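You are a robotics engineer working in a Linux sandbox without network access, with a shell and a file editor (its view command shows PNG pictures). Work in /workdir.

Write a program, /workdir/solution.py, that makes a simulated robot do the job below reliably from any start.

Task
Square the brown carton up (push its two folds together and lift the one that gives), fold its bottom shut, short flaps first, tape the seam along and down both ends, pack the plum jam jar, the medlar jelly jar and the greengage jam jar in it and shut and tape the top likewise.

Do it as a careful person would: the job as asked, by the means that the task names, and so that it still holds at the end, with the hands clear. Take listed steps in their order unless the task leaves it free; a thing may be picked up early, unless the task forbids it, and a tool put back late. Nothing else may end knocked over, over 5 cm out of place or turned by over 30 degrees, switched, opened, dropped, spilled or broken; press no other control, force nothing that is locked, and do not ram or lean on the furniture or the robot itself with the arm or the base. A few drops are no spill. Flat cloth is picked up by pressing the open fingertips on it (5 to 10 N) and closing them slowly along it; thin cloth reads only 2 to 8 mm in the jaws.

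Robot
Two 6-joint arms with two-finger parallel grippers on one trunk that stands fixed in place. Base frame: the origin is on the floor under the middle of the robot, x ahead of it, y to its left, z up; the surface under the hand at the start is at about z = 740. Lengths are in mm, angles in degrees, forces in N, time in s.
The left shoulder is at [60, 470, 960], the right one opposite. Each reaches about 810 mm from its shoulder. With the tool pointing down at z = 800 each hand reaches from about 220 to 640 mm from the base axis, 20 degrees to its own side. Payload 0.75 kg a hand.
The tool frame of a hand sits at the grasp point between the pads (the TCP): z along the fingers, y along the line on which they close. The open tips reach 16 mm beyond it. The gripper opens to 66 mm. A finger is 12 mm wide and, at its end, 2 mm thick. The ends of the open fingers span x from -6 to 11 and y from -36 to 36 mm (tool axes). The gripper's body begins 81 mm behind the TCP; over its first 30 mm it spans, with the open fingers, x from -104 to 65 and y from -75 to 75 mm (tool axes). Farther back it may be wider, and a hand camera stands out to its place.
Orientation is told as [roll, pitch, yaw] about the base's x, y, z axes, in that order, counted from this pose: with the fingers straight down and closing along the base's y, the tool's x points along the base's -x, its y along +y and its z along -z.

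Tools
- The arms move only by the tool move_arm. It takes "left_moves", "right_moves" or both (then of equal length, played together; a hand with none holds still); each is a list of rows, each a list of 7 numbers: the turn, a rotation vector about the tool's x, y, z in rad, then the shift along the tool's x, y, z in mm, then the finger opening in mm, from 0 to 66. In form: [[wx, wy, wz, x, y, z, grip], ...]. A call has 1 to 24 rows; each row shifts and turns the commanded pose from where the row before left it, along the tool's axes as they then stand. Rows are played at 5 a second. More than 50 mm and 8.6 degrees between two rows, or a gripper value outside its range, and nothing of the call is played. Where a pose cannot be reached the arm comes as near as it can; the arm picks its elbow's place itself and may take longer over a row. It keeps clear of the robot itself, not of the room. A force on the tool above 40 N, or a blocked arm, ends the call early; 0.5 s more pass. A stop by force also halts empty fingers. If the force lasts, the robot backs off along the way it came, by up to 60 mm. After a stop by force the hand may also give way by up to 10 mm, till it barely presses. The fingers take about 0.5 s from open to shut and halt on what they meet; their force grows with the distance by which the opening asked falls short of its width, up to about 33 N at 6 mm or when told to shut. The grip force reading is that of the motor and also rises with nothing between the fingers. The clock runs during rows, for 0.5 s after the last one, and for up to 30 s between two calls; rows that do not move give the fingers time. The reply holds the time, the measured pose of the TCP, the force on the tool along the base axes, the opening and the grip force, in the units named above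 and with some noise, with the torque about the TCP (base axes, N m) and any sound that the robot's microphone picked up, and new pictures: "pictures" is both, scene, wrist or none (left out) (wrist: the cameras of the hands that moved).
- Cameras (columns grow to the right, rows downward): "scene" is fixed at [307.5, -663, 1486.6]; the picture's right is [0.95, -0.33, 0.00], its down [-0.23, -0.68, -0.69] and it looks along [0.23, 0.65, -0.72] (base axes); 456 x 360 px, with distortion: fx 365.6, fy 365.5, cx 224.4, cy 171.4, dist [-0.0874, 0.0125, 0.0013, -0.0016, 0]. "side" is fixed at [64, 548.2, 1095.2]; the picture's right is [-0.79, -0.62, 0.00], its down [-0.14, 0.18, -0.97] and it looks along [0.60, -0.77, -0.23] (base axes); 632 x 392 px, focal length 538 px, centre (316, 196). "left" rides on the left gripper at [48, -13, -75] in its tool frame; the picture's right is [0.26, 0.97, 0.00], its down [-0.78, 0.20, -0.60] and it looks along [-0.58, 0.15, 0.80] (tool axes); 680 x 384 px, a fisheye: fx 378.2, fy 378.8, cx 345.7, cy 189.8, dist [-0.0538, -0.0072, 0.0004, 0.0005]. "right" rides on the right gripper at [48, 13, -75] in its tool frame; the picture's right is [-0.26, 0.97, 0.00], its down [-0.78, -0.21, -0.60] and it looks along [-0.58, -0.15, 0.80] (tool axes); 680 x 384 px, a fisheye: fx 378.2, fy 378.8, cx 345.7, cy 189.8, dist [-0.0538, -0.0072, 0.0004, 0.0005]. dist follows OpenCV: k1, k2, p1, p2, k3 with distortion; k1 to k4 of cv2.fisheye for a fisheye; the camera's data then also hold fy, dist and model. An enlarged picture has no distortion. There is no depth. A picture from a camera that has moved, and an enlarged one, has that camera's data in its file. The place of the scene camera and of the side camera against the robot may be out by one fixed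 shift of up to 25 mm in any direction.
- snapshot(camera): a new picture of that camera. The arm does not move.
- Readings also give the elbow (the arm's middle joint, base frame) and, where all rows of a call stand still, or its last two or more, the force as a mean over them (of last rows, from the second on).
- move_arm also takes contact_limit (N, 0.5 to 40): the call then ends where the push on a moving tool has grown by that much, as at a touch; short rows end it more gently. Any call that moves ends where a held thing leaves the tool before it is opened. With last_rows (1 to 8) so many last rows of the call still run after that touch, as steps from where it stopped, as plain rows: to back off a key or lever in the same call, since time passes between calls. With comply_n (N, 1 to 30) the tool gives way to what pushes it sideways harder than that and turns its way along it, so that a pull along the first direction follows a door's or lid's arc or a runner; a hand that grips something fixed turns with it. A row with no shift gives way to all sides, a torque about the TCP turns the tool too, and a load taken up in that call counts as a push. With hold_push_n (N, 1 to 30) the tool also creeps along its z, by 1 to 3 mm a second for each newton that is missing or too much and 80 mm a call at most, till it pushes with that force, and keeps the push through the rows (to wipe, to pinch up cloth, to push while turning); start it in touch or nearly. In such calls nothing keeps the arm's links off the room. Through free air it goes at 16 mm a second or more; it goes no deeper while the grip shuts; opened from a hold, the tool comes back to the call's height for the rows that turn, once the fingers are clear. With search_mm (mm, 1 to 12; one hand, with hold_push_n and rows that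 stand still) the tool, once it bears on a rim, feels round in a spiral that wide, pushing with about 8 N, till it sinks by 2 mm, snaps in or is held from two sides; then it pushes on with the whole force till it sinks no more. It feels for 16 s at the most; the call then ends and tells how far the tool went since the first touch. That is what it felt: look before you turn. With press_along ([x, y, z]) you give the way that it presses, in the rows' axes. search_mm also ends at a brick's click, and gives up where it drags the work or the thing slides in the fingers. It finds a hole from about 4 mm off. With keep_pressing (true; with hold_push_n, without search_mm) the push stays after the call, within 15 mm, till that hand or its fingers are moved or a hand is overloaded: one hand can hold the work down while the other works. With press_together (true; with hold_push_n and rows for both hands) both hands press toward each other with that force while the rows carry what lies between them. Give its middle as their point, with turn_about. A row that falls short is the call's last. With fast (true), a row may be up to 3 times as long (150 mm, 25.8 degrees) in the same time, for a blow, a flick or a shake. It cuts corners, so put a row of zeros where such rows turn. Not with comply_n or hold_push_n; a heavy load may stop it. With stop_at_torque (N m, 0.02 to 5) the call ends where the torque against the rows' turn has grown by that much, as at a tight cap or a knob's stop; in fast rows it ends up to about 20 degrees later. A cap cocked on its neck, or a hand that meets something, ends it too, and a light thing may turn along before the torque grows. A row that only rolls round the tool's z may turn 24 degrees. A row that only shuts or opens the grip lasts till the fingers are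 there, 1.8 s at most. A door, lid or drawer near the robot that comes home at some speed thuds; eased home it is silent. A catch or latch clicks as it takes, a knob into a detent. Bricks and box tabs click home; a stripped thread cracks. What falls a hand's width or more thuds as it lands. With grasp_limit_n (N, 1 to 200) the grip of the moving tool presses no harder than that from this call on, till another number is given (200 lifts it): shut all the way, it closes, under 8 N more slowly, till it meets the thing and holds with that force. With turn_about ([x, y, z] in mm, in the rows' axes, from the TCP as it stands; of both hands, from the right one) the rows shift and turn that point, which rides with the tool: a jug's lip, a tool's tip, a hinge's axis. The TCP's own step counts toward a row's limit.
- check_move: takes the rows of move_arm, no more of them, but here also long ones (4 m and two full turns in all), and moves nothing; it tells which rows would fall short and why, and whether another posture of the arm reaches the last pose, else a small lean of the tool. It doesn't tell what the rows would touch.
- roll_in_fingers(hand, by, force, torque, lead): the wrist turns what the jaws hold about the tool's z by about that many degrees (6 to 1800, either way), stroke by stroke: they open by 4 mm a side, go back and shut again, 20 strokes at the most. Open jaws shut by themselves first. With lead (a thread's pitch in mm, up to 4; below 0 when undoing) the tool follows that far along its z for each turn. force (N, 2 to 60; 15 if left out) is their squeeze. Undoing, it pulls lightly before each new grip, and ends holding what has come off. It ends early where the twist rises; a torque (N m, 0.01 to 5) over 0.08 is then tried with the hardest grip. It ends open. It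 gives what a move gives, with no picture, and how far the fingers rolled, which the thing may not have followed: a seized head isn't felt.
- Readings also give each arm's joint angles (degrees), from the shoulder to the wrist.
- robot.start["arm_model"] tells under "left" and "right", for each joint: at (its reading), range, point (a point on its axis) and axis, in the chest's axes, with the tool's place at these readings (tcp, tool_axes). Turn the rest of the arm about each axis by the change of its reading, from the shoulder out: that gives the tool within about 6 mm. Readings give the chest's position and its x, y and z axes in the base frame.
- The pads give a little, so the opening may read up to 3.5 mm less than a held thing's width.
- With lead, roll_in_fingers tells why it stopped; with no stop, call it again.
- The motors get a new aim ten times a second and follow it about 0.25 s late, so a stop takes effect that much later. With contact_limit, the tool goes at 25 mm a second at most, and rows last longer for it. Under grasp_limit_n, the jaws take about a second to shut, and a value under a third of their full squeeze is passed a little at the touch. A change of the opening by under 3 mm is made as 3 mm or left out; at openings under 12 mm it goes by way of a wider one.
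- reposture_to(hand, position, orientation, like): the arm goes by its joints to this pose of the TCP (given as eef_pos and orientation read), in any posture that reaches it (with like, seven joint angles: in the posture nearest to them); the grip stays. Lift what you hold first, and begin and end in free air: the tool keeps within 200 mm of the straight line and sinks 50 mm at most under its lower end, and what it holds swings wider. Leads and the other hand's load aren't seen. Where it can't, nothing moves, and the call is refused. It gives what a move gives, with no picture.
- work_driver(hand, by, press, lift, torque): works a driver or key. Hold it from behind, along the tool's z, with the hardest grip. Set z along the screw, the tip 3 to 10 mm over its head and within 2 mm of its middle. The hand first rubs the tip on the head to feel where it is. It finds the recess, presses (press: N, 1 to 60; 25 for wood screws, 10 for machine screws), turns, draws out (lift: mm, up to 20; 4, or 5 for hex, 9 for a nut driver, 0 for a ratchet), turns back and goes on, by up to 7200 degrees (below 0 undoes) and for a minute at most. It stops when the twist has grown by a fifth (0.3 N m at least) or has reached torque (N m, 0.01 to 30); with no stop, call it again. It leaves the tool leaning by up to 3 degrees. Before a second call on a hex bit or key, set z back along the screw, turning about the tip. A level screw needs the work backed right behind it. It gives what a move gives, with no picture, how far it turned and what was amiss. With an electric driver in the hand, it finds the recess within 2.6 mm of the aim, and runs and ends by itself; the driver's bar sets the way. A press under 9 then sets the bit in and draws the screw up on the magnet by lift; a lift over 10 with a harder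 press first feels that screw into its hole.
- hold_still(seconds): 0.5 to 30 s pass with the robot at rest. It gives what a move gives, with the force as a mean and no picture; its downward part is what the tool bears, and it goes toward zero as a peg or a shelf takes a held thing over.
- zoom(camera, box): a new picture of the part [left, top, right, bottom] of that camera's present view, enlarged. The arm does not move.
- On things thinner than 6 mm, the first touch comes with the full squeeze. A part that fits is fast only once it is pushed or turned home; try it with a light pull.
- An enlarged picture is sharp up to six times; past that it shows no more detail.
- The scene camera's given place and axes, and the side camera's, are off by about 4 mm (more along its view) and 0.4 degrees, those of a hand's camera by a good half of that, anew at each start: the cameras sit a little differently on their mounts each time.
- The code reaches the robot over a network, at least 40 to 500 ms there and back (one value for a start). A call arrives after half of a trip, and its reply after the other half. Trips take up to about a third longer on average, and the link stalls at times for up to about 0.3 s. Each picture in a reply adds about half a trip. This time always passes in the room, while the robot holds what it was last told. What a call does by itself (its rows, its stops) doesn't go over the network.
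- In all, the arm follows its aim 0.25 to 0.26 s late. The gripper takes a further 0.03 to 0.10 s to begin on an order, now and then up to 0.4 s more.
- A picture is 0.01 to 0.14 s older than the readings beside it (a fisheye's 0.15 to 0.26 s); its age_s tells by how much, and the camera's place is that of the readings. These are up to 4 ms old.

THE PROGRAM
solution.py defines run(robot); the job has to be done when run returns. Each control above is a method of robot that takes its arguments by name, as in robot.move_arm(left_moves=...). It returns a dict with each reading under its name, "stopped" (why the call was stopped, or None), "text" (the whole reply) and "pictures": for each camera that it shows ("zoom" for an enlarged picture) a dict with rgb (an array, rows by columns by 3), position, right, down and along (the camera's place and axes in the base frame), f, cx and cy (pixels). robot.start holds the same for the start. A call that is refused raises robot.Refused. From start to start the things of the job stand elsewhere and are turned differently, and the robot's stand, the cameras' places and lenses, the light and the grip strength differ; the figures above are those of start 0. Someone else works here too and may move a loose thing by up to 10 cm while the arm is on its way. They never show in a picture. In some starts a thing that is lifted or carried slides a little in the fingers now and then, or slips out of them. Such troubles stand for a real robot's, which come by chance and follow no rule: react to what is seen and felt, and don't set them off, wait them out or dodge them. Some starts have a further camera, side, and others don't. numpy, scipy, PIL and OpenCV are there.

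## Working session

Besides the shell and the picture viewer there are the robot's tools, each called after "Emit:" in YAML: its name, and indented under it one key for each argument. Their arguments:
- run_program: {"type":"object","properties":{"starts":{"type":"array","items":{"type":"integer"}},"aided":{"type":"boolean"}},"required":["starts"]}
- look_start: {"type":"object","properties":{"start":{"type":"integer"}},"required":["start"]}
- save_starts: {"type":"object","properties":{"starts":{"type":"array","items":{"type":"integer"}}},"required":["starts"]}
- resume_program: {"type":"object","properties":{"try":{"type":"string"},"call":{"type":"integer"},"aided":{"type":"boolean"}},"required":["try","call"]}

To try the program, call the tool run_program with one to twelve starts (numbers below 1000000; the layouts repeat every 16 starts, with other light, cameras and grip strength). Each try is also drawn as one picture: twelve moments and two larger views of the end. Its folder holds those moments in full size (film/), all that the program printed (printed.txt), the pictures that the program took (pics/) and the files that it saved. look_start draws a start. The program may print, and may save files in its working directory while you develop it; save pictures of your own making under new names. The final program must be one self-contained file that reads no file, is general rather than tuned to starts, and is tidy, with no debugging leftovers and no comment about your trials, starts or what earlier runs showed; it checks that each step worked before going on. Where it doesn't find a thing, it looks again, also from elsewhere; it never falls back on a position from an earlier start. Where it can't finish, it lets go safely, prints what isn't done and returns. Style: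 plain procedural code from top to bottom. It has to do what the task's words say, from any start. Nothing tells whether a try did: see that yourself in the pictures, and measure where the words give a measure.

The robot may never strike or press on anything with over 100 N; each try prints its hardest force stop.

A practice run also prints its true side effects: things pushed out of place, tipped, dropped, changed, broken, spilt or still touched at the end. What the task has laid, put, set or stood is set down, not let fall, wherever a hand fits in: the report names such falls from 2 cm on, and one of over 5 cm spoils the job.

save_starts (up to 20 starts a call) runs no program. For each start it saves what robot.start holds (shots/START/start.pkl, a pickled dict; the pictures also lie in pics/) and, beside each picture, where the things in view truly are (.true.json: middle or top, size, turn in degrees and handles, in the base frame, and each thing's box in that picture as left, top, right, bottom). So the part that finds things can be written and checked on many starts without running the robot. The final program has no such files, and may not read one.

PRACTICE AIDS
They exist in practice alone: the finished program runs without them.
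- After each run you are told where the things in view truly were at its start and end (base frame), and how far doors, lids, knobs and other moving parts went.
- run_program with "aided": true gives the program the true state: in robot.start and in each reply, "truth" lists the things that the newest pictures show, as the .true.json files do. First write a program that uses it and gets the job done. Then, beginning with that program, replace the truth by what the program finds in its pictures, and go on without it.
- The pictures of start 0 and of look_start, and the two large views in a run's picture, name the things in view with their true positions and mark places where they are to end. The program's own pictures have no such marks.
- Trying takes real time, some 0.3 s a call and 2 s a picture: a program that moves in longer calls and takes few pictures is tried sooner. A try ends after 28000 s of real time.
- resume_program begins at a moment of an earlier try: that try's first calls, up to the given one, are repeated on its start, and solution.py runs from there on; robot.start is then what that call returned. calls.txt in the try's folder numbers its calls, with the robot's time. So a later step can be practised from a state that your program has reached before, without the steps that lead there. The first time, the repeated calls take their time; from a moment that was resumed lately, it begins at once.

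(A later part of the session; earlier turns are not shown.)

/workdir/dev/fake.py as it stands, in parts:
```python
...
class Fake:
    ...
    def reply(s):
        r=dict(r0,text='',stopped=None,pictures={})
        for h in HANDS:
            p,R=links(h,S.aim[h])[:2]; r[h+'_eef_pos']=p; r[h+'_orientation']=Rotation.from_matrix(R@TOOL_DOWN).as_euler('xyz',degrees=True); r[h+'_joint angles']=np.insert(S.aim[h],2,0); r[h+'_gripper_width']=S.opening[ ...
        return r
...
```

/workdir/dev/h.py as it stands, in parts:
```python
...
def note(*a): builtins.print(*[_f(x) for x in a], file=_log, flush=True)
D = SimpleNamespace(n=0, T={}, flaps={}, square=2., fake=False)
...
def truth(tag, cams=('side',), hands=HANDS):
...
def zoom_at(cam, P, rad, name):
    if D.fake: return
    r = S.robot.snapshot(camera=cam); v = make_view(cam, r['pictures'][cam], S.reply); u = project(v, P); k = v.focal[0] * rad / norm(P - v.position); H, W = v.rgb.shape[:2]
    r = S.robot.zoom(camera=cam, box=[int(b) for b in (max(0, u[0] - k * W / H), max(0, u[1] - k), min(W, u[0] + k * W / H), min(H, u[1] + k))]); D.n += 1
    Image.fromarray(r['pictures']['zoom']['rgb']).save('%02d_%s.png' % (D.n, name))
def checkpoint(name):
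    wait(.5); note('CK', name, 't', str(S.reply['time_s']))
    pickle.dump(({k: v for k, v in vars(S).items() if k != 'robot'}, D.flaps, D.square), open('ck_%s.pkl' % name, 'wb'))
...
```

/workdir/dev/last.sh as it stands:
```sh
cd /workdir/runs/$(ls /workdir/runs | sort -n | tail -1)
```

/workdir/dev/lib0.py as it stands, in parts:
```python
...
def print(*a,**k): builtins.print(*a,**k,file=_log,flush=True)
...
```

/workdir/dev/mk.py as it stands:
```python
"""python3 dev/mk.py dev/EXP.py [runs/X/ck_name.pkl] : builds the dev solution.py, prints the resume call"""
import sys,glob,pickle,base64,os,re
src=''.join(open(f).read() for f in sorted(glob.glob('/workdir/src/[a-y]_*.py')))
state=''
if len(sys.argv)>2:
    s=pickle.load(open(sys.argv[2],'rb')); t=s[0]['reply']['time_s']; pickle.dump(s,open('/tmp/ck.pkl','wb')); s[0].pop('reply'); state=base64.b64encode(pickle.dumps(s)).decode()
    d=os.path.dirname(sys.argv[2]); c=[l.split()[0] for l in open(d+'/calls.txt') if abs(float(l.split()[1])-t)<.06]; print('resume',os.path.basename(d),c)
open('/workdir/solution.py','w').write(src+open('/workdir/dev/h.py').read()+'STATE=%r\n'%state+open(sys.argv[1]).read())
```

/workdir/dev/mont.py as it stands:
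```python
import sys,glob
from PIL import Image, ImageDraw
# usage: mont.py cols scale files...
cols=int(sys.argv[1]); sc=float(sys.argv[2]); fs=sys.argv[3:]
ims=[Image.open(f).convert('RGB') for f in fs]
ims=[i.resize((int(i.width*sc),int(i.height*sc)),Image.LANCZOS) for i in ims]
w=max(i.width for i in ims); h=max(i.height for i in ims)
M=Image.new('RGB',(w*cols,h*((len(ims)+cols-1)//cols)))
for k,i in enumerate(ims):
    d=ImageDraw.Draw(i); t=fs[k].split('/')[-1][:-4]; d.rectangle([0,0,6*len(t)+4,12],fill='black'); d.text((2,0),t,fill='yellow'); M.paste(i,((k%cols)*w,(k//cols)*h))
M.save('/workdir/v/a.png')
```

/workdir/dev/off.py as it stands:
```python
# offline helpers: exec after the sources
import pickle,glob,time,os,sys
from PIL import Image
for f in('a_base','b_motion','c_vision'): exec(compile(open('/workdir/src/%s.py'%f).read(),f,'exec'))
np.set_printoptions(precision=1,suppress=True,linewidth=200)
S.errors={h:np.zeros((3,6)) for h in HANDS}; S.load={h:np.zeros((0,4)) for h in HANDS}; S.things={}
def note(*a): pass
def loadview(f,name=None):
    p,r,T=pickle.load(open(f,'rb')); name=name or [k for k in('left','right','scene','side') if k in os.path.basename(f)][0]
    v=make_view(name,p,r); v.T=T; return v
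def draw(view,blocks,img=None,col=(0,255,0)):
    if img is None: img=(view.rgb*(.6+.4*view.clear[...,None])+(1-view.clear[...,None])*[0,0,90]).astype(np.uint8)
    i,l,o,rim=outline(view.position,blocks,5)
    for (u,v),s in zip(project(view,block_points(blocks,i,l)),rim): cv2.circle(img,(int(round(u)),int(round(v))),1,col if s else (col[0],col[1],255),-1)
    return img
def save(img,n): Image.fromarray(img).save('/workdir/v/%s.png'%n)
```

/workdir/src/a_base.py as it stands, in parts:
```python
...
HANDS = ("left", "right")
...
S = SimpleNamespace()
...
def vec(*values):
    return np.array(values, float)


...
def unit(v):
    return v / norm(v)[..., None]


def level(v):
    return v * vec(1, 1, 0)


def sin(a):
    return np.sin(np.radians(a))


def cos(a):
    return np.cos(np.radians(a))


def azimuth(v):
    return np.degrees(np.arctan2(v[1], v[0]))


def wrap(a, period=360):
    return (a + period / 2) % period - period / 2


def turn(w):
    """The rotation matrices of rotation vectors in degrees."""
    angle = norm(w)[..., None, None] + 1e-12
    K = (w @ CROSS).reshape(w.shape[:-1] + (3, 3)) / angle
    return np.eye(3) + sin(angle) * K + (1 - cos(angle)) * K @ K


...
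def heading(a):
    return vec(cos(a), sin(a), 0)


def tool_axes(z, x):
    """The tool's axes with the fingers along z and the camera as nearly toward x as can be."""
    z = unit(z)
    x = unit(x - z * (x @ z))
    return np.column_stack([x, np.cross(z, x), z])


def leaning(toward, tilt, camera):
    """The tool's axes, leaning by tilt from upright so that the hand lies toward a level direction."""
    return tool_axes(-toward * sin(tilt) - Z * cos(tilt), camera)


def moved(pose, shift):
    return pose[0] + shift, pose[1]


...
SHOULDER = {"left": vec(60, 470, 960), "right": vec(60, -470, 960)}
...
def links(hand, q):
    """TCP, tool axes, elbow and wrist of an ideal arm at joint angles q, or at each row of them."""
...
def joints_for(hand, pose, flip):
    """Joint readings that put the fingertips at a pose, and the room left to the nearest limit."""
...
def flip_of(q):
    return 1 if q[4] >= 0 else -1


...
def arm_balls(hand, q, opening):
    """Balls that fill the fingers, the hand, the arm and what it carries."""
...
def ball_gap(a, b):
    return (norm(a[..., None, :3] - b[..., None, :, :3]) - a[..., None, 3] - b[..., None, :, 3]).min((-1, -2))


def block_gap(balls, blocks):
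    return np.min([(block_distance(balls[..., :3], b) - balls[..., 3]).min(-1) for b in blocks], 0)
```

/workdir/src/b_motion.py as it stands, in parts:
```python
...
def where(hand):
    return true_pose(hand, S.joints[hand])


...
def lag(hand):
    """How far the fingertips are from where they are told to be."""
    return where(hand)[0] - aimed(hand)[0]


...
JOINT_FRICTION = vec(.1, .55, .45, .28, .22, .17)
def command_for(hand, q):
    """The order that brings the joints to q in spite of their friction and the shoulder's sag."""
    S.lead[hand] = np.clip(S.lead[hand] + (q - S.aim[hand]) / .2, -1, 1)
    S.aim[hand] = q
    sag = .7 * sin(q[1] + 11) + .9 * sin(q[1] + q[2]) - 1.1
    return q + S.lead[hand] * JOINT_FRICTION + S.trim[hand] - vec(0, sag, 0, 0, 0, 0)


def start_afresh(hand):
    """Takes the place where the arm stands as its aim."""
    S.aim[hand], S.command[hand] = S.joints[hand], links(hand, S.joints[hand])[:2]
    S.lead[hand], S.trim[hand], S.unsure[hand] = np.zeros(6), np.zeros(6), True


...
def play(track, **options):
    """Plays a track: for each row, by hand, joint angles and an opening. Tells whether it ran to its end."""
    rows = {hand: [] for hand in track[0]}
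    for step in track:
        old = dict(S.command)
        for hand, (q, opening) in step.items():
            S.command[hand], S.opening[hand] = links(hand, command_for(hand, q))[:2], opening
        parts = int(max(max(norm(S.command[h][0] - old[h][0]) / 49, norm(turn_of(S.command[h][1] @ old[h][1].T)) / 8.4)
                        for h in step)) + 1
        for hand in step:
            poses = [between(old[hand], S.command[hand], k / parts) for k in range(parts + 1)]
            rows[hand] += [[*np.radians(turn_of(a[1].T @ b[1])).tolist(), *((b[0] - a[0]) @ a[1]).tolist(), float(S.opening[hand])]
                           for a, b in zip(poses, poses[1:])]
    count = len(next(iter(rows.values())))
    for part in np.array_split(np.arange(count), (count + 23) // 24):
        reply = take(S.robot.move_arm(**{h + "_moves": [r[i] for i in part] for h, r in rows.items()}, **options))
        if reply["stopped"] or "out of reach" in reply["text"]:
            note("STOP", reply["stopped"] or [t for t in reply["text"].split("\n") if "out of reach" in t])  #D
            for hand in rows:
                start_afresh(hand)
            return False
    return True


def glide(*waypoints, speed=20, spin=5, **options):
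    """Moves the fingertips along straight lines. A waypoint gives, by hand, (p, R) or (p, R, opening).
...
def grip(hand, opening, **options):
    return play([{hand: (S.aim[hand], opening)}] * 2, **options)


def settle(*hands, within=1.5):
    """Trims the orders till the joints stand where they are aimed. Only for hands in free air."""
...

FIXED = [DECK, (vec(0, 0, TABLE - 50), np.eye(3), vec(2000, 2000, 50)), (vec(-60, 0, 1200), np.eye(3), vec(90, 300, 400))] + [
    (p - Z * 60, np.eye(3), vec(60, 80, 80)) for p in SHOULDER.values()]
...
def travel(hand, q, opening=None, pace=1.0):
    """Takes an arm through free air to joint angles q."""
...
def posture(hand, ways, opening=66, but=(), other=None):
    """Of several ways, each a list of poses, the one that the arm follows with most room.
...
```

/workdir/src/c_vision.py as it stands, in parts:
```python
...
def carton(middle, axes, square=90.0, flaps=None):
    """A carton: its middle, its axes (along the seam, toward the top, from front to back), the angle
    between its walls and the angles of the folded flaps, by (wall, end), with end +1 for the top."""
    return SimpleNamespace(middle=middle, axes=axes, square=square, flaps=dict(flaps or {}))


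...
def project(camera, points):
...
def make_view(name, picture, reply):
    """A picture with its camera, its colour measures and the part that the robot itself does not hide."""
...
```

View /workdir/v/a.png

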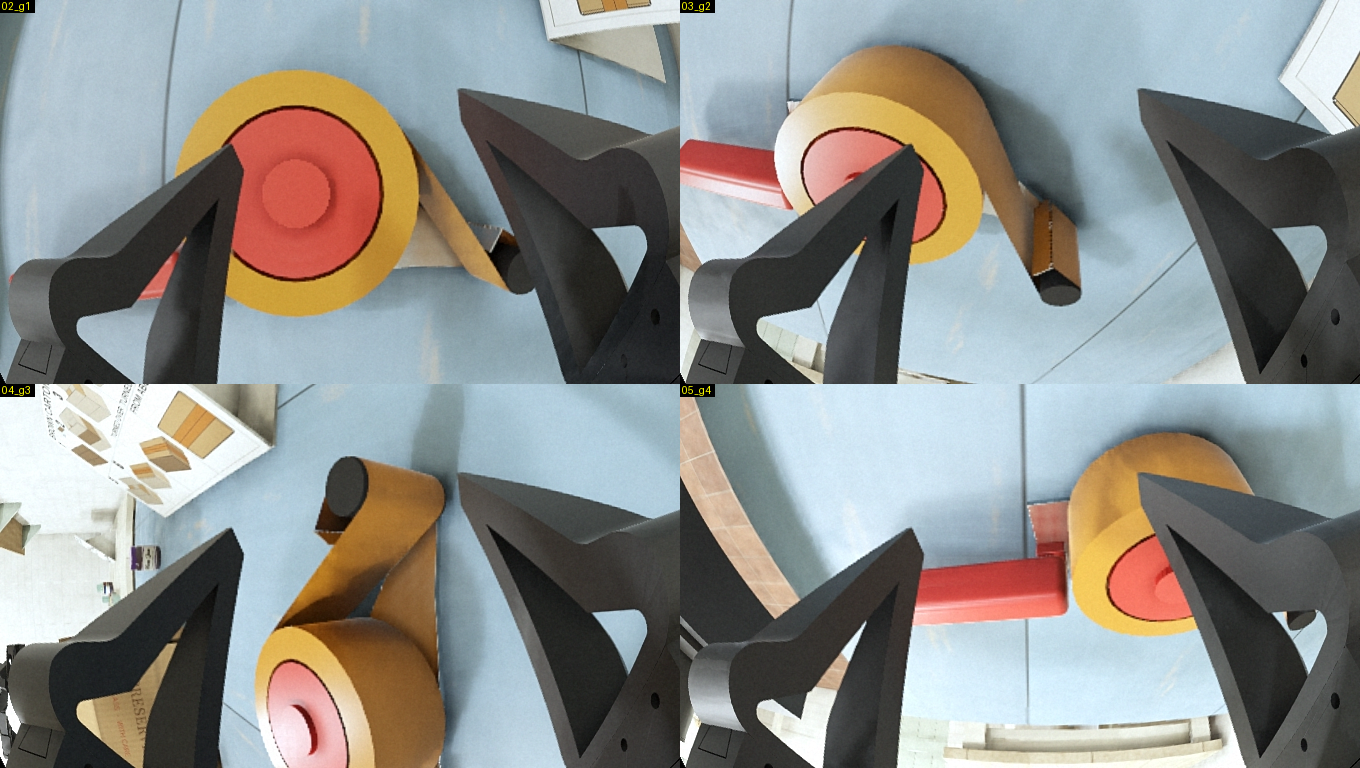

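```bash
cd /workdir; cat > dev/xg.py <<'E'
GUN_BALLS=np.array([(-104+a,59+b,0,40) for a in(-20,20) for b in(-20,20)]+[(0,5,12,20),(0,5,-14,20),(-35,20,0,28),(-150,0,-20,14)]+[(u,32,-3,19) for u in(-180,-215,-250,-280)],float)
GRIP=vec(-188,32,-24)
def gun_truth():
    if D.fake: return
    t=D.T.get('red tape gun')
    if not t: return
    p,R=where('right'); c=R.T@(np.array(t['centre'])-p); h=R.T@(np.array(t['handles'][0])-p); A=S.gunR; c=A.T@c+GRIP; h=A.T@h+GRIP
    note('   gun c',c-vec(-138.5,50.5,-3),'h',h-vec(-232,33.5,-3),'rot',wrap(azimuth(c-h)-azimuth(vec(93.4,17,0))),'droop',np.degrees(np.arcsin((c-h)[2]/95)))
def gpose(p,G): return p+G@GRIP,G@S.gunR.T
def at(s,h,e,side=0):
    b=S.box; a=unit(level(b.axes[:,0])); a=a*np.sign(a[0]); u=a*cos(e)-Z*sin(e); w=np.cross(a,Z); G=np.column_stack([u,np.cross(w,u),w])
    return gpose(b.middle+a*s+Z*(49.75+h)+w*side,G)
def tr(tag,cams=('side',)): truth(tag,cams); gun_truth()
E
cat dev/xg.py > dev/x4.py; cat >> dev/x4.py <<'E'
def experiment():
    b=S.box; G=turn(Z*10); O=vec(439-6,-441,772)+G@vec(138.5,-50.5,0); S.gun=(O,G)
    ways=[]; opts=[tool_axes(-Z,s*X).T for s in(1,-1)]
    path=[(135,-45,90),(115,-45,90),(115,12,90),(0,12,80),(-115,12,45),(-115,-45,40),(-115,-45,70)]
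    for S.gunR in opts: ways.append([at(*p) for p in path]); note([np.round(joints_for('right',at(*p),1)[0]) for p in path[1::2]],[np.round(joints_for('right',at(*p),-1)[0]) for p in path[1::2]])
    i,q=posture('right',ways,18,but=['carton']); S.gunR=opts[i]; qs=q
    P=gpose(O,G); i,q=posture('right',[[moved(P,Z*90),P]],44,but=['gun'])
    travel('right',q,44); glide({'right':moved(P,Z*45)}); settle('right'); glide({'right':P},speed=10); settle('right'); grip('right',0); tr('grip',('scene','right'))
    del S.things['gun']; S.load['right']=np.c_[(GUN_BALLS[:,:3]-GRIP)@S.gunR.T,GUN_BALLS[:,3]]
    glide({'right':moved(P,Z*40)},speed=8); tr('lift',('scene',)); glide({'right':moved(P,Z*130)}); tr('lift',('scene',))
    travel('right',joints_for('right',at(150,-20,90),flip_of(qs))[0],pace=.6); settle('right'); tr('up',('scene','side'))
    a=unit(level(b.axes[:,0])); a=a*np.sign(a[0]); T=b.middle+Z*49.75-a*55
    Rs=[leaning(-a,t,s*a) for t in(35,) for s in(1,-1)]
    i,q=posture('left',[[(T+Z*z,R) for z in(80,0)] for R in Rs],but=['carton']); RL=Rs[i]
    travel('left',q,66); glide({'left':(T+Z*50,RL)}); settle('left'); glide({'left':(T-Z*12,RL)},speed=6); tr('held',('scene','side'))
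    checkpoint('gunup')
    glide({'right':at(130,-45,90)},speed=10); settle('right'); tr('near')
    glide({'right':at(108,-45,90)},speed=3); tr('touch'); zoom_at('side',b.middle+a*100,90,'z')
    glide({'right':at(108,-5,90)},speed=4); tr('wall'); zoom_at('side',b.middle+a*100,90,'z')
    glide(*[{'right':at(103.5+6*cos(t),6*sin(t),90)} for t in(0,30,60,90)],{'right':at(70,6,90)},speed=3); tr('top'); zoom_at('side',b.middle+a*100,90,'z')
    glide({'right':at(20,6,90)},speed=5); tr('mid',('scene','side')); zoom_at('side',b.middle+a*70+Z*30,90,'z')
    checkpoint('mid')
E
python3 dev/mk.py dev/x4.py runs/038_start4/ck_gunlook.pkl && python3 dev/fake.py
```

```text
resume 038_start4 ['205']
((28 42 66 101 65 -106) (37 13 101 108 58 -126) (70 2 144 155 56 148)) ((28 42 66 -79 -69 74) (37 13 101 -72 -62 54) (70 2 144 -25 -60 -32))
((28 42 66 101 65 73) (36 14 101 108 58 54) (69 3 143 154 57 -32)) ((28 42 66 -79 -69 -107) (36 14 101 -72 -62 -126) (69 3 143 -26 -61 148))
posture right 37 1 (27 47 58 99 65 77)
posture right 37 0 (-0.58 8.3 122 3 48 -7.1)
posture left 36 1 (76 39 50 -33 83 78)
CK gunup t 366.6
CK mid t 366.6
```

Emit:
resume_program:
  try: "038_start4"
  call: 205
  aided: true

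```text
start 4: the program ran to its end; ended at 438 s after 51 calls; force stops 0; side effects: jam carton back bottom is still touched; jam carton front bottom is still touched; jam tape gun is still touched; picture: runs/039_start4/film.png
truly, at the start (base frame, mm): brown carton middle [395.0, 4.0, 742.0], turned -79.0 degrees; plum jam jar middle [576.0, 185.0, 772.0], turned -12.0 degrees; brown carton inside top [353.0, -4.0, 813.0], turned -79.0 degrees; medlar jelly jar middle [343.0, 278.0, 772.0], turned -140.0 degrees; greengage jam jar middle [433.0, 246.0, 772.0], turned 154.0 degrees; brown carton left bottom flap middle [310.0, 18.0, 748.0], turned to 0.0 degrees (shut 90.0, open 0.0); brown carton front bottom flap middle [312.0, -12.0, 742.0], turned to 0.0 degrees (shut 90.0, open 0.0); brown carton left wall middle [389.0, 33.0, 748.0], turned to 2.0 degrees (shut 90.0, open 0.0); brown carton back bottom flap middle [339.0, -149.0, 751.0], turned to 0.0 degrees (shut 90.0, open 0.0); brown carton back wall middle [421.0, -134.0, 751.0], turned to 178.0 degrees (shut 90.0, open 0.0); brown carton left top flap middle [467.0, 49.0, 748.0], turned to 0.0 degrees (shut 90.0, open 0.0); brown carton front top flap middle [477.0, 20.0, 742.0], turned to 0.0 degrees (shut 90.0, open 0.0); brown carton right bottom flap middle [348.0, -178.0, 744.0], turned to -0.0 degrees (shut 90.0, open 0.0); brown carton right wall middle [427.0, -163.0, 744.0], turned to 2.0 degrees (shut 90.0, open 0.0); brown carton back top flap middle [503.0, -118.0, 751.0], turned to 0.0 degrees (shut 90.0, open 0.0); brown carton right top flap middle [505.0, -148.0, 744.0], turned to -0.0 degrees (shut 90.0, open 0.0)
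truly, at the end (base frame, mm): brown carton middle [369.0, -108.0, 859.0], turned 4.0 degrees; plum jam jar middle [588.0, 198.0, 772.0], turned -12.0 degrees; brown carton inside top [364.0, -37.0, 901.0], turned 4.0 degrees; medlar jelly jar middle [343.0, 278.0, 772.0], turned -140.0 degrees; greengage jam jar middle [422.0, 259.0, 772.0], turned 161.0 degrees; brown carton left bottom flap middle [301.0, -43.0, 904.0], turned to 89.3 degrees (shut 90.0, open 0.0); brown carton front bottom flap middle [366.0, -74.0, 916.0], turned to 75.0 degrees (shut 90.0, open 0.0); brown carton back bottom flap middle [367.0, 0.0, 912.0], turned to 81.6 degrees (shut 90.0, open 0.0); red tape gun middle [441.0, 6.0, 1045.0], turned 95.0 degrees; brown carton left wall middle [265.0, -44.0, 859.0], turned to 87.2 degrees (shut 90.0, open 0.0); brown carton back wall middle [365.0, 35.0, 859.0], turned to 92.8 degrees (shut 90.0, open 0.0); brown carton right bottom flap middle [433.0, -30.0, 904.0], turned to 89.5 degrees (shut 90.0, open 0.0); brown carton left top flap middle [265.0, -44.0, 779.0], turned to -0.0 degrees (shut 90.0, open 0.0); brown carton right wall middle [468.0, -29.0, 859.0], turned to 87.2 degrees (shut 90.0, open 0.0); brown carton front top flap middle [369.0, -108.0, 775.0], turned to 1.2 degrees (shut 90.0, open 0.0); brown carton back top flap middle [365.0, 35.0, 775.0], turned to 0.4 degrees (shut 90.0, open 0.0)
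truly, parts that move: brown carton left bottom flap turns from 90 (shut) to 0 (open) degrees: 0 at the start, 0 to 90 on the way, 89.3 at the end; brown carton front bottom flap turns from 90 (shut) to 0 (open) degrees: 0 at the start, 0 to 90.3 on the way, 75 at the end; brown carton left wall turns from 90 (shut) to 0 (open) degrees: 2 at the start, 2 to 87.2 on the way, 87.2 at the end; brown carton back bottom flap turns from 90 (shut) to 0 (open) degrees: 0 at the start, 0 to 87 on the way, 81.6 at the end; brown carton back wall turns from 90 (shut) to 0 (open) degrees: 178 at the start, 92.8 to 178 on the way, 92.8 at the end; brown carton left top flap turns from 90 (shut) to 0 (open) degrees: 0 at the start, 0 to 0 on the way, -0 at the end; brown carton front top flap turns from 90 (shut) to 0 (open) degrees: 0 at the start, 0 to 1.7 on the way, 1.2 at the end; brown carton right bottom flap turns from 90 (shut) to 0 (open) degrees: -0 at the start, -0 to 90 on the way, 89.5 at the end
```

```bash
. /workdir/dev/last.sh; pwd; cat log.txt | sed 's/up (-*0 -*0 -57)//'; ls *.png | tr '\n' ' '
```

```text
/workdir/runs/039_start4
((28 42 66 101 65 -106) (37 13 101 108 58 -126) (70 2 144 155 56 148)) ((28 42 66 -79 -69 74) (37 13 101 -72 -62 54) (70 2 144 -25 -60 -32))
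((28 42 66 101 65 73) (36 14 101 108 58 54) (69 3 143 154 57 -32)) ((28 42 66 -79 -69 -107) (36 14 101 -72 -62 -126) (69 3 143 -26 -61 148))
posture right 37 1 (27 47 58 99 65 77)
posture right 37 0 (-0.58 8.3 122 3 48 -7.1)
grip C (368 -34 859) yaw 2.9  sq 87 fb:53 bb:50 lb:89 rb:89 L (-1 -1 8) (-0 -1 -2) 0 R (-0 1 -1) (2 -0 6) 22
   gun c (6 -2 0.6) h (6.1 -1.9 0.57) rot -0.06 droop 0.02
lift C (368 -34 859) yaw 2.9  sq 87 fb:53 bb:50 lb:89 rb:89 L (-1 -1 8) (0 -2 -1) 0 R (-2 1 -2) (1 -0 -8) 22
   gun c (7.7 -1.1 -10.3) h (8.8 -0.39 7.4) rot -0.35 droop -10.8
lift C (368 -34 859) yaw 2.9  sq 87 fb:53 bb:50 lb:89 rb:89 L (-1 -1 8) (0 -1 -1) 0 R (-2 1 -4) (0 -0 -8) 22
   gun c (5.4 -0.89 -34) h (25 -1.4 23) rot 2.9 droop -37
up C (368 -34 859) yaw 2.9  sq 87 fb:53 bb:50 lb:89 rb:89 L (-1 -1 9) (0 -1 0) 0 R (1 -0 -4) (-1 -0 -6) 22
   gun c (1 5.2 -34) h (19.8 5.8 22) rot 2.1 droop -36
posture left 36 1 (76 39 50 -33 83 78)
held C (367 -36 859) yaw 4.3  sq 87 fb:81 bb:86 lb:89 rb:90 L (2 -5 20) (0 -2 11) 65 R (1 -0 1) (1 0 -5) 22
   gun c (0.92 4.8 -34) h (19.3 6 22) rot 1.5 droop -36
CK gunup t 409.7
near C (367 -36 859) yaw 4.3  sq 87 fb:83 bb:87 lb:89 rb:90 L (2 -5 18) (-0 -0 11) 65 R (5 2 -42) (26 15 -16) 22
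   gun c (0.76 5 -34) h (19.4 5.4 22) rot 2.2 droop -36
STOP stopped in row 3 (right hand): the arm was blocked; the commanded pose is now the measured one
touch C (367 -37 859) yaw 4.3  sq 87 fb:81 bb:86 lb:89 rb:90 L (2 -5 19) (-0 2 5) 66 R (0 0 0) (-7 -3 -3) 22
   gun c (1.2 5.3 -35) h (19 5.7 22) rot 2.1 droop -36
wall C (367 -37 859) yaw 4.3  sq 87 fb:78 bb:84 lb:89 rb:90 L (2 -6 21) (-0 -2 4) 66 R (4 -2 -12) (10 4 -6) 22
   gun c (0.84 5.4 -34) h (19.4 5.8 21) rot 2.2 droop -36
top C (367 -37 859) yaw 4.3  sq 87 fb:76 bb:82 lb:89 rb:90 L (2 -6 22) (-0 -2 5) 66 R (4 -2 -11) (8 4 -6) 22
   gun c (1.7 5.5 -34) h (19.2 6.2 22) rot 1.8 droop -36
mid C (367 -37 859) yaw 4.3  sq 87 fb:75 bb:82 lb:89 rb:90 L (2 -6 22) (1 -2 4) 66 R (3 -1 -9) (6 4 -5) 22
   gun c (-0.6 5.9 -33) h (17.4 5.8 22) rot 2.4 droop -36
CK mid t 437.5
01_grip.png 02_grip.png 03_lift.png 04_lift.png 05_up.png 06_up.png 07_held.png 08_held.png 09_near.png 10_touch.png 11_z.png 12_wall.png 13_z.png 14_top.png 15_z.png 16_mid.png 17_mid.png 18_z.png film.png 
```

```bash
. /workdir/dev/last.sh; python3 ../../dev/mont.py 2 1 02_grip.png 04_lift.png 08_held.png 09_near.png
```

```text
(no output)
```

View /workdir/v/a.png

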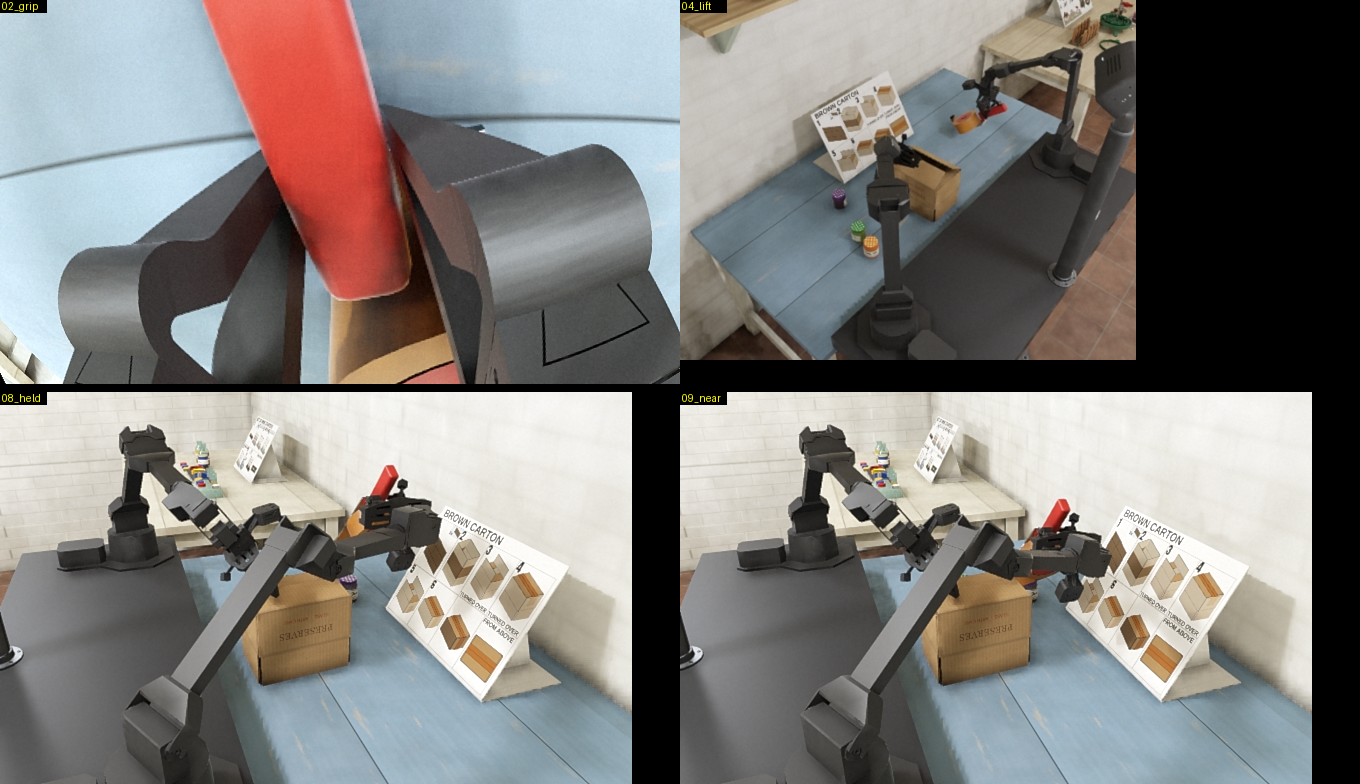

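```bash
. /workdir/dev/last.sh; python3 - <<'E'
import pickle,numpy as np
np.set_printoptions(precision=1,suppress=True,linewidth=200)
for who,h,aim,lead,trim,q,F in pickle.load(open('servo.pkl','rb')):
    if h=='right': print(who[:4],np.round(aim),'e',q-aim,'ld',np.round(lead).astype(int),'tr',trim[1:3],F)
E
```

```text
trav [ -1.   8. 122.   3.  48.  -7.] e [ 0.   0.9  0.4 -0.1  0.   0.4] ld [-1 -1  1  1 -1 -1] tr [0. 0.] [4.3, 0.2, -1.9]
glid [ -1.  15. 124.   3.  39.  -7.] e [-0.1  0.9  0.3  0.1  0.1 -0.3] ld [-1  1  1  1 -1 -1] tr [0. 0.] [1.9, -0.4, 1.5]
sett [ -1.  15. 124.   3.  39.  -7.] e [-0.1  0.1  0.4 -0.1 -0.4  0.3] ld [ 0 -1 -1  0 -1  1] tr [-0.8 -0.3] [0.8, -1.1, -3.0]
sett [ -1.  15. 124.   3.  39.  -7.] e [-0.1  0.  -0.2  0.1  0.4 -0.1] ld [ 1 -1 -1  1  1 -1] tr [-0.9 -0.6] [-0.5, -0.3, -3.7]
glid [ -1.  22. 125.   3.  31.  -7.] e [-0.  -0.  -0.1  0.5  0.1 -0.5] ld [ 1  1  1  1 -1 -1] tr [-0.9 -0.6] [1.5, -0.1, 2.5]
grip [ -1.  22. 125.   3.  31.  -7.] e [ 0.2  0.1  0.  -0.1 -0.1  0.2] ld [ 1  1  1  1 -1 -1] tr [-0.9 -0.6] [1.5, -0.4, 5.8]
glid [ -1.  15. 125.   3.  38.  -7.] e [ 0.2  0.4 -0.2 -0.1  0.5  0.3] ld [ 1 -1 -1  1  1 -1] tr [-0.9 -0.6] [0.8, -0.2, -8.3]
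glid [ -1.   4. 119.   3.  55.  -7.] e [ 0.3  0.8 -0.2 -0.2  0.6  0.4] ld [ 1 -1 -1  1  1 -1] tr [-0.9 -0.6] [0.5, -0.4, -7.6]
trav [26. 49. 48. 96. 65. 85.] e [ 0.1  0.4  2.3 -0.7 -0.2 -0.6] ld [-1  1 -1  1 -1  1] tr [0. 0.] [-7.6, -3.4, -3.9]
sett [26. 49. 48. 96. 65. 85.] e [ 0.1  0.3 -0.8 -0.3  0.1  0.8] ld [-1 -1 -1  1  1  1] tr [-0.4 -2. ] [-4.4, -1.8, -5.8]
sett [26. 49. 48. 96. 65. 85.] e [-0.1  0.4  0.1 -0.3  0.1  0.1] ld [-1 -1  1  1  0 -1] tr [-0.6 -1.3] [3.8, 2.2, -4.2]
sett [26. 49. 48. 96. 65. 85.] e [-0.1  0.3 -0.  -0.1 -0.1  0.1] ld [ 0 -1  0  1  0 -1] tr [-1.  -1.4] [-1.3, -0.5, -5.5]
glid [ 27.  45.  60. 100.  65.  76.] e [-0.1  4.2 -0.   0.3 -0.3 -0.5] ld [ 1 -1  1  1 -1 -1] tr [-1.  -1.4] [23.4, 10.8, -13.4]
sett [ 27.  45.  60. 100.  65.  76.] e [-0.1  4.1  0.2  0.1  0.4  0.2] ld [ 1 -1  1 -1  1  1] tr [-2.  -1.3] [25.2, 12.5, -15.1]
sett [ 27.  45.  60. 100.  65.  76.] e [-0.   4.  -0.  -0.2 -0.2 -0.1] ld [ 1 -1 -1 -1 -1 -1] tr [-2.  -1.4] [18.2, 7.6, -14.9]
sett [ 27.  45.  60. 100.  65.  76.] e [-0.   4.  -0.   0.4 -0.1 -0.1] ld [ 1 -1  0  1  1  0] tr [-2.  -1.4] [26.4, 14.8, -15.7]
glid [28. 38. 65. 99. 64. 78.] e [-0.4  0.8  0.4 -0.4 -0.1 -0.1] ld [ 1 -1  1 -1 -1  1] tr [0. 0.] [9.8, 4.0, -5.5]
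glid [ 30.  31.  77. 101.  63.  74.] e [-0.3  0.7  0.3 -0.4 -0.2 -0.2] ld [ 1 -1  1  1 -1 -1] tr [0. 0.] [8.1, 4.1, -5.6]
glid [ 33.  22.  90. 105.  61.  67.] e [-0.2  0.8  0.3  0.1  0.  -0.8] ld [ 1 -1  1  1 -1 -1] tr [0. 0.] [6.3, 4.3, -5.1]
```

```bash
cd /workdir
cat > /tmp/t11.py <<'E'
exec(open('/workdir/dev/off.py').read())
exec(open('/workdir/dev/xg.py').read())
S.gunR=tool_axes(-Z*cos(36)+X*sin(36),-X).T; GRIP=vec(-176,32,-19)
def G2(h,q,load):
    tcp,R,e,w=links(h,q); rad=unit(level(w-SHOULDER[h])); f=lambda p:(p-SHOULDER[h])@rad/1000
    return 9.81*(.79*.68*f(e)+.32*f(e+(w-e)/3)+.41*f(e+(w-e)*.8)+.115*f(w)+.85*f(w+R[:,2]*100)+.48*f(load))
def ev(h,ps):
    best=None
    for fl in(1,-1):
        q,m=map(np.array,zip(*[joints_for(h,p,fl) for p in ps])); m=m.min() if np.abs(np.diff(q,axis=0)).max(initial=0)<100 else -99
        if best is None or m>best[0]: best=(m,q)
    return best
LOAD=np.c_[(GUN_BALLS[:,:3]-GRIP)@S.gunR.T,GUN_BALLS[:,3]]
for zc in(859,790):
 for x0 in(350,425):
  for ya in(-15,-30,-45):
   for y0 in(-40,0):
    a=heading(ya); S.box=b=carton(vec(x0,y0,zc),np.column_stack([a,Z,np.cross(a,Z)])); o=heading(ya+90); top=b.middle+Z*47
    path=[(135,-45,90),(115,12,90),(20,12,85),(-60,12,65),(-115,12,45),(-115,-45,40),(-115,-45,70)]
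    m,q=ev('right',[at(*p) for p in path]); G=[G2('right',k,at(*p)[0]+at(*p)[1]@((vec(-115,50,0)-GRIP)@S.gunR.T)) for k,p in zip(q,path)]
    S.load['right']=LOAD; B=arm_balls('right',q,22); S.load['right']=LOAD[:0]
    mA,qA=max((ev('left',[(top-a*55+Z*z,leaning(-a,35,s*a)) for z in(0,60)]) for s in(1,-1)),key=lambda r:r[0])
    mB,qB=ev('left',[(top+a*30+o*48+Z*z,leaning(o,35,-o)) for z in(0,60)])
    mH,qH=ev('left',[(top+o*22+Z*z,leaning(o,15,-o)) for z in(-15,60)])
    ms=[ev(h,[(top+d*r+Z*z,leaning(d,40,-d)) for r,z in((L+25,70),(L-50,-5))])[0] for h,d,L in(('left',-a,100),('right',a,100),('left',o,70),('right',-o,70))]
    print(zc,x0,ya,y0,'gun %.0f G %.1f %.1f fix %.0f'%(m,G[0],max(G[3:]),block_gap(B,[FIXED[0]]+FIXED[2:]).min()),'A %.0f gap %.0f'%(mA,ball_gap(B[:3],arm_balls('left',qA[0],28)).min()),'B %.0f gap %.0f'%(mB,ball_gap(B[3:],arm_balls('left',qB[0],0)).min()),'H %.0f'%mH,'push',np.round(ms))
E
python3 /tmp/t11.py
```

```text
859 350 -15 -40 gun -99 G 11.2 8.5 fix -71 A 41 gap 57 B 36 gap 37 H 29 push [ 40. -77.  38.  21.]
859 350 -15 0 gun -99 G 11.8 9.5 fix -71 A 48 gap 57 B 41 gap 37 H 37 push [ 46. -99.  43.  21.]
859 350 -30 -40 gun -99 G 9.9 10.5 fix -76 A 40 gap 26 B 25 gap 37 H 17 push [ 35. -23.  30.  10.]
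859 350 -30 0 gun -99 G 10.5 11.4 fix -76 A 36 gap 26 B 32 gap 37 H 34 push [ 32. -42.  36.   1.]
859 350 -45 -40 gun -99 G 8.6 12.3 fix -57 A 28 gap 26 B -20 gap 35 H -7 push [21. 27.  9. 15.]
859 350 -45 0 gun -99 G 9.2 13.4 fix -57 A 25 gap 26 B 10 gap 37 H 25 push [18. 23. 27. 19.]
859 425 -15 -40 gun -99 G 12.9 8.8 fix 1 A 36 gap 57 B 18 gap 37 H -15 push [  36. -138.   27.   29.]
859 425 -15 0 gun -99 G 13.5 9.7 fix 1 A 43 gap 57 B 28 gap 37 H 17 push [  43. -159.   32.   29.]
859 425 -30 -40 gun -99 G 11.6 10.6 fix -2 A 38 gap 26 B -31 gap 30 H -33 push [ 32. -86.   8.  18.]
859 425 -30 0 gun -99 G 12.1 11.6 fix -2 A 34 gap 26 B -8 gap 37 H -6 push [  28. -104.   23.   19.]
859 425 -45 -40 gun -99 G 10.2 12.5 fix 5 A 29 gap 26 B -75 gap 7 H -52 push [ 21. -27. -55.  11.]
859 425 -45 0 gun -99 G 10.8 13.5 fix 3 A 25 gap 26 B -51 gap 14 H -25 push [ 16. -43. -35.  18.]
790 350 -15 -40 gun -99 G 11.3 8.9 fix -71 A 35 gap 57 B 30 gap 37 H 26 push [ 34. -62.  32.  15.]
790 350 -15 0 gun -99 G 11.9 9.8 fix -71 A 41 gap 26 B 35 gap 37 H 32 push [ 40. -84.  36.  14.]
790 350 -30 -40 gun -99 G 10.1 10.7 fix -76 A 31 gap 26 B 21 gap 37 H 22 push [29. -6. 25.  1.]
790 350 -30 0 gun -99 G 10.7 11.6 fix -76 A 27 gap 26 B 26 gap 37 H 29 push [ 25. -27.  30.   2.]
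790 350 -45 -40 gun -99 G 8.8 12.4 fix -57 A 19 gap 26 B -4 gap 37 H 17 push [14. 26. 15.  8.]
790 350 -45 0 gun -99 G 9.4 13.4 fix -57 A 15 gap 26 B 16 gap 37 H 25 push [10. 21. 22. 11.]
790 425 -15 -40 gun -99 G 12.9 9.0 fix 1 A 31 gap 57 B 18 gap 37 H 11 push [  30. -125.   22.   23.]
790 425 -15 0 gun -99 G 13.5 10.0 fix 1 A 37 gap 57 B 24 gap 37 H 22 push [  36. -145.   27.   22.]
790 425 -30 -40 gun -99 G 11.7 10.8 fix -2 A 30 gap 26 B -15 gap 34 H -13 push [ 25. -71.  11.   9.]
790 425 -30 0 gun -99 G 12.2 11.8 fix -2 A 25 gap 26 B 11 gap 37 H 17 push [ 21. -90.  18.  10.]
790 425 -45 -40 gun -99 G 10.4 12.6 fix 5 A 19 gap 26 B -59 gap 7 H -33 push [ 11. -11. -40.   5.]
790 425 -45 0 gun -99 G 10.9 13.5 fix 3 A 15 gap 26 B -36 gap 18 H -5 push [  7. -28. -19.   9.]
```

```bash
cd /workdir; cat > /tmp/t12.py <<'E'
exec(open('/tmp/t11.py').read().split('for zc in')[0])
np.set_printoptions(precision=0)
v=loadview('/workdir/runs/034_start4/s_scene.pkl')
for uv,z in(((382,272),833),):
    x=least_squares(lambda x:project(v,vec(*x,z))-uv,[0,0]).x; print('mast',x)
for x0,ya,y0 in((360,0,-40),(360,-20,-30),(360,-35,0),(425,-25,-20)):
    a=heading(ya); S.box=b=carton(vec(x0,y0,859),np.column_stack([a,Z,np.cross(a,Z)])); print(x0,ya,y0)
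    for p in[(115,-45,90),(0,12,80),(-60,12,65),(-115,12,45),(-115,-45,40),(-115,-45,70)]:
        q=joints_for('right',at(*p),1)[0]; print('  ',p,q,links('right',q)[3])
E
python3 /tmp/t12.py; cat > /tmp/t13.py <<'E'
exec(open('/workdir/dev/off.py').read())
import json
ims=[]
for st in range(16):
    r=pickle.load(open('/workdir/shots/%d/start.pkl'%st,'rb')); v=make_view('scene',r['pictures']['scene'],r)
    xs,ys=np.meshgrid(np.arange(800,0,-4.),np.arange(500,-700,-4.),indexing='ij'); uv=project(v,np.stack([xs,ys,xs*0+740],-1)).astype(np.float32)
    im=cv2.remap(v.rgb,uv[...,0],uv[...,1],cv2.INTER_LINEAR)
    for x in(200,300,400,500,600): im[(800-x)//4,::6]=255
    im[::6,125]=255; cv2.putText(im,str(st),(2,14),0,.5,(255,255,0)); ims.append(im)
save(np.vstack([np.hstack(ims[i:i+4]) for i in range(0,16,4)]),'a')
E
python3 /tmp/t13.py
```

```text
mast [-212.  -30.]
360 0 -40
   (115, -45, 90) [ 31.  36.  55.  50.  65. 109.] [ 507. -197. 1165.]
   (0, 12, 80) [ 44.   6.  89.  45.  46. 109.] [ 339. -197. 1223.]
   (-60, 12, 65) [ 63.  -9. 110.  23.  23. 123.] [ 202. -197. 1207.]
   (-115, 12, 45) [  91.  -12.  124.  -78.   26. -142.] [  55. -197. 1156.]
   (-115, -45, 40) [  95.   -5.  132. -107.   33. -111.] [  35. -197. 1082.]
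   (-115, -45, 70) [ 68.  -8. 120.  29.  14. 123.] [ 172. -197. 1157.]
360 -20 -30
   (115, -45, 90) [ 32.  20.  81.  47.  42. 117.] [ 444. -228. 1165.]
   (0, 12, 80) [ 53.   3.  93.  16.  30. 148.] [ 287. -170. 1223.]
   (-60, 12, 65) [  74.    1.   99.  -38.   30. -164.] [ 158. -123. 1207.]
   (-115, 12, 45) [  96.   10.   97.  -72.   50. -139.] [  20.  -73. 1156.]
   (-115, -45, 40) [  98.   17.  102.  -84.   52. -125.] [   1.  -66. 1082.]
   (-115, -45, 70) [  79.    4.  105.  -50.   25. -144.] [ 130. -113. 1157.]
360 -35 0
   (115, -45, 90) [ 38.  13.  91.  32.  27. 141.] [ 390. -213. 1165.]
   (0, 12, 80) [  61.    8.   86.  -21.   33. -167.] [ 253. -117. 1223.]
   (-60, 12, 65) [  79.   16.   79.  -50.   48. -146.] [ 140.  -38. 1207.]
   (-115, 12, 45) [  94.   34.   59.  -65.   67. -148.] [  20.   46. 1156.]
   (-115, -45, 40) [  96.   40.   63.  -71.   67. -140.] [   4.   58. 1082.]
   (-115, -45, 70) [  83.   20.   82.  -54.   44. -133.] [ 116.  -21. 1157.]
425 -25 -20
   (115, -45, 90) [ 30.  29.  66.  42.  45. 125.] [ 492. -224. 1165.]
   (0, 12, 80) [ 49.  12.  81.  14.  33. 151.] [ 340. -154. 1223.]
   (-60, 12, 65) [  67.    9.   88.  -34.   31. -169.] [ 215.  -96. 1207.]
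   (-115, 12, 45) [  87.   17.   87.  -69.   47. -144.] [  82.  -33. 1156.]
   (-115, -45, 40) [  89.   23.   92.  -82.   49. -131.] [  64.  -25. 1082.]
   (-115, -45, 70) [  72.   12.   95.  -43.   25. -152.] [ 188.  -83. 1157.]
```

View /workdir/v/a.png

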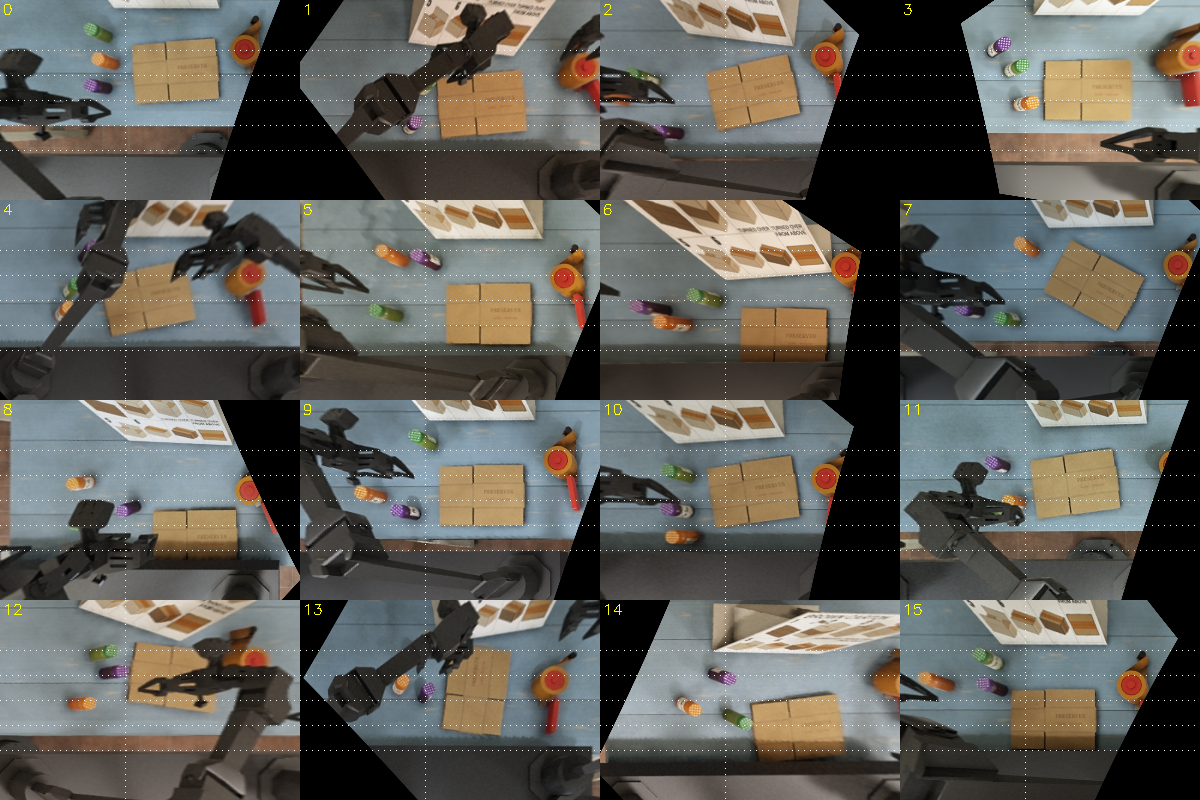

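```bash
cd /workdir; python3 - <<'E'
s=open('src/b_motion.py').read()
s=s.replace('''    sag = .7 * sin(q[1] + 11) + .9 * sin(q[1] + q[2]) - 1.1
    return q + S.lead[hand] * JOINT_FRICTION + S.trim[hand] - vec(0, sag, 0, 0, 0, 0)''','''    sag = vec(0, .7 * sin(q[1] + 11) + .9 * sin(q[1] + q[2]) - .35, .45 * sin(q[1] + q[2]), 0, 0, 0)
    return q + S.lead[hand] * JOINT_FRICTION + S.trim[hand] - sag''').replace("their friction and the shoulder's sag","their friction and sag")
s=s.replace('''            for hand in rows:
                start_afresh(hand)
            return False''','''            for hand in HANDS if reply["stopped"] else rows:
                start_afresh(hand)
            return False''')
s=s.replace("(vec(-60, 0, 1200), np.eye(3), vec(90, 300, 400))","(vec(-220, 0, 1200), np.eye(3), vec(110, 150, 400))")
open('src/b_motion.py','w').write(s)
E
cat dev/xg.py > dev/x5.py; cat >> dev/x5.py <<'E'
def experiment():
    global GRIP
    b=S.box; G=turn(Z*10); O=vec(439-6,-441+2,772)+G@vec(138.5,-50.5,0); S.gun=(O,G); GRIP=vec(-181,32,-27)
    S.gunR=tool_axes(-Z,X).T
    P=gpose(O,G); i,q=posture('right',[[moved(P,Z*90),P]],44,but=['gun'])
    travel('right',q,44); note(lag('right')); glide({'right':moved(P,Z*55)}); settle('right'); glide({'right':P},speed=10); settle('right'); grip('right',0); tr('grip',('scene','right'))
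    del S.things['gun']
    for z in(40,100,160,220):
        glide({'right':moved(P,Z*z)},speed=8); tr('lift',('scene',))
    for t in(25,50):
        glide({'right':(P[0]+Z*220,turn(G[:,1]*-t)@P[1])},spin=4); tr('tilt',('side','right')); zoom_at('side',P[0]+Z*230,170,'z')
    glide({'right':(P[0]+Z*220,turn(G[:,0]*45)@turn(G[:,1]*-50)@P[1])},{'right':(P[0]+Z*220,turn(G[:,0]*90)@turn(G[:,1]*-50)@P[1])},spin=4); tr('pry',('side','right'));zoom_at('side',P[0]+Z*230,170,'z')
E
python3 dev/mk.py dev/x5.py runs/038_start4/ck_gunlook.pkl && python3 dev/fake.py
```

```text
resume 038_start4 ['205']
posture right 24 0 (-0.18 9 122 3 47 173)
(0 -0 0)
```

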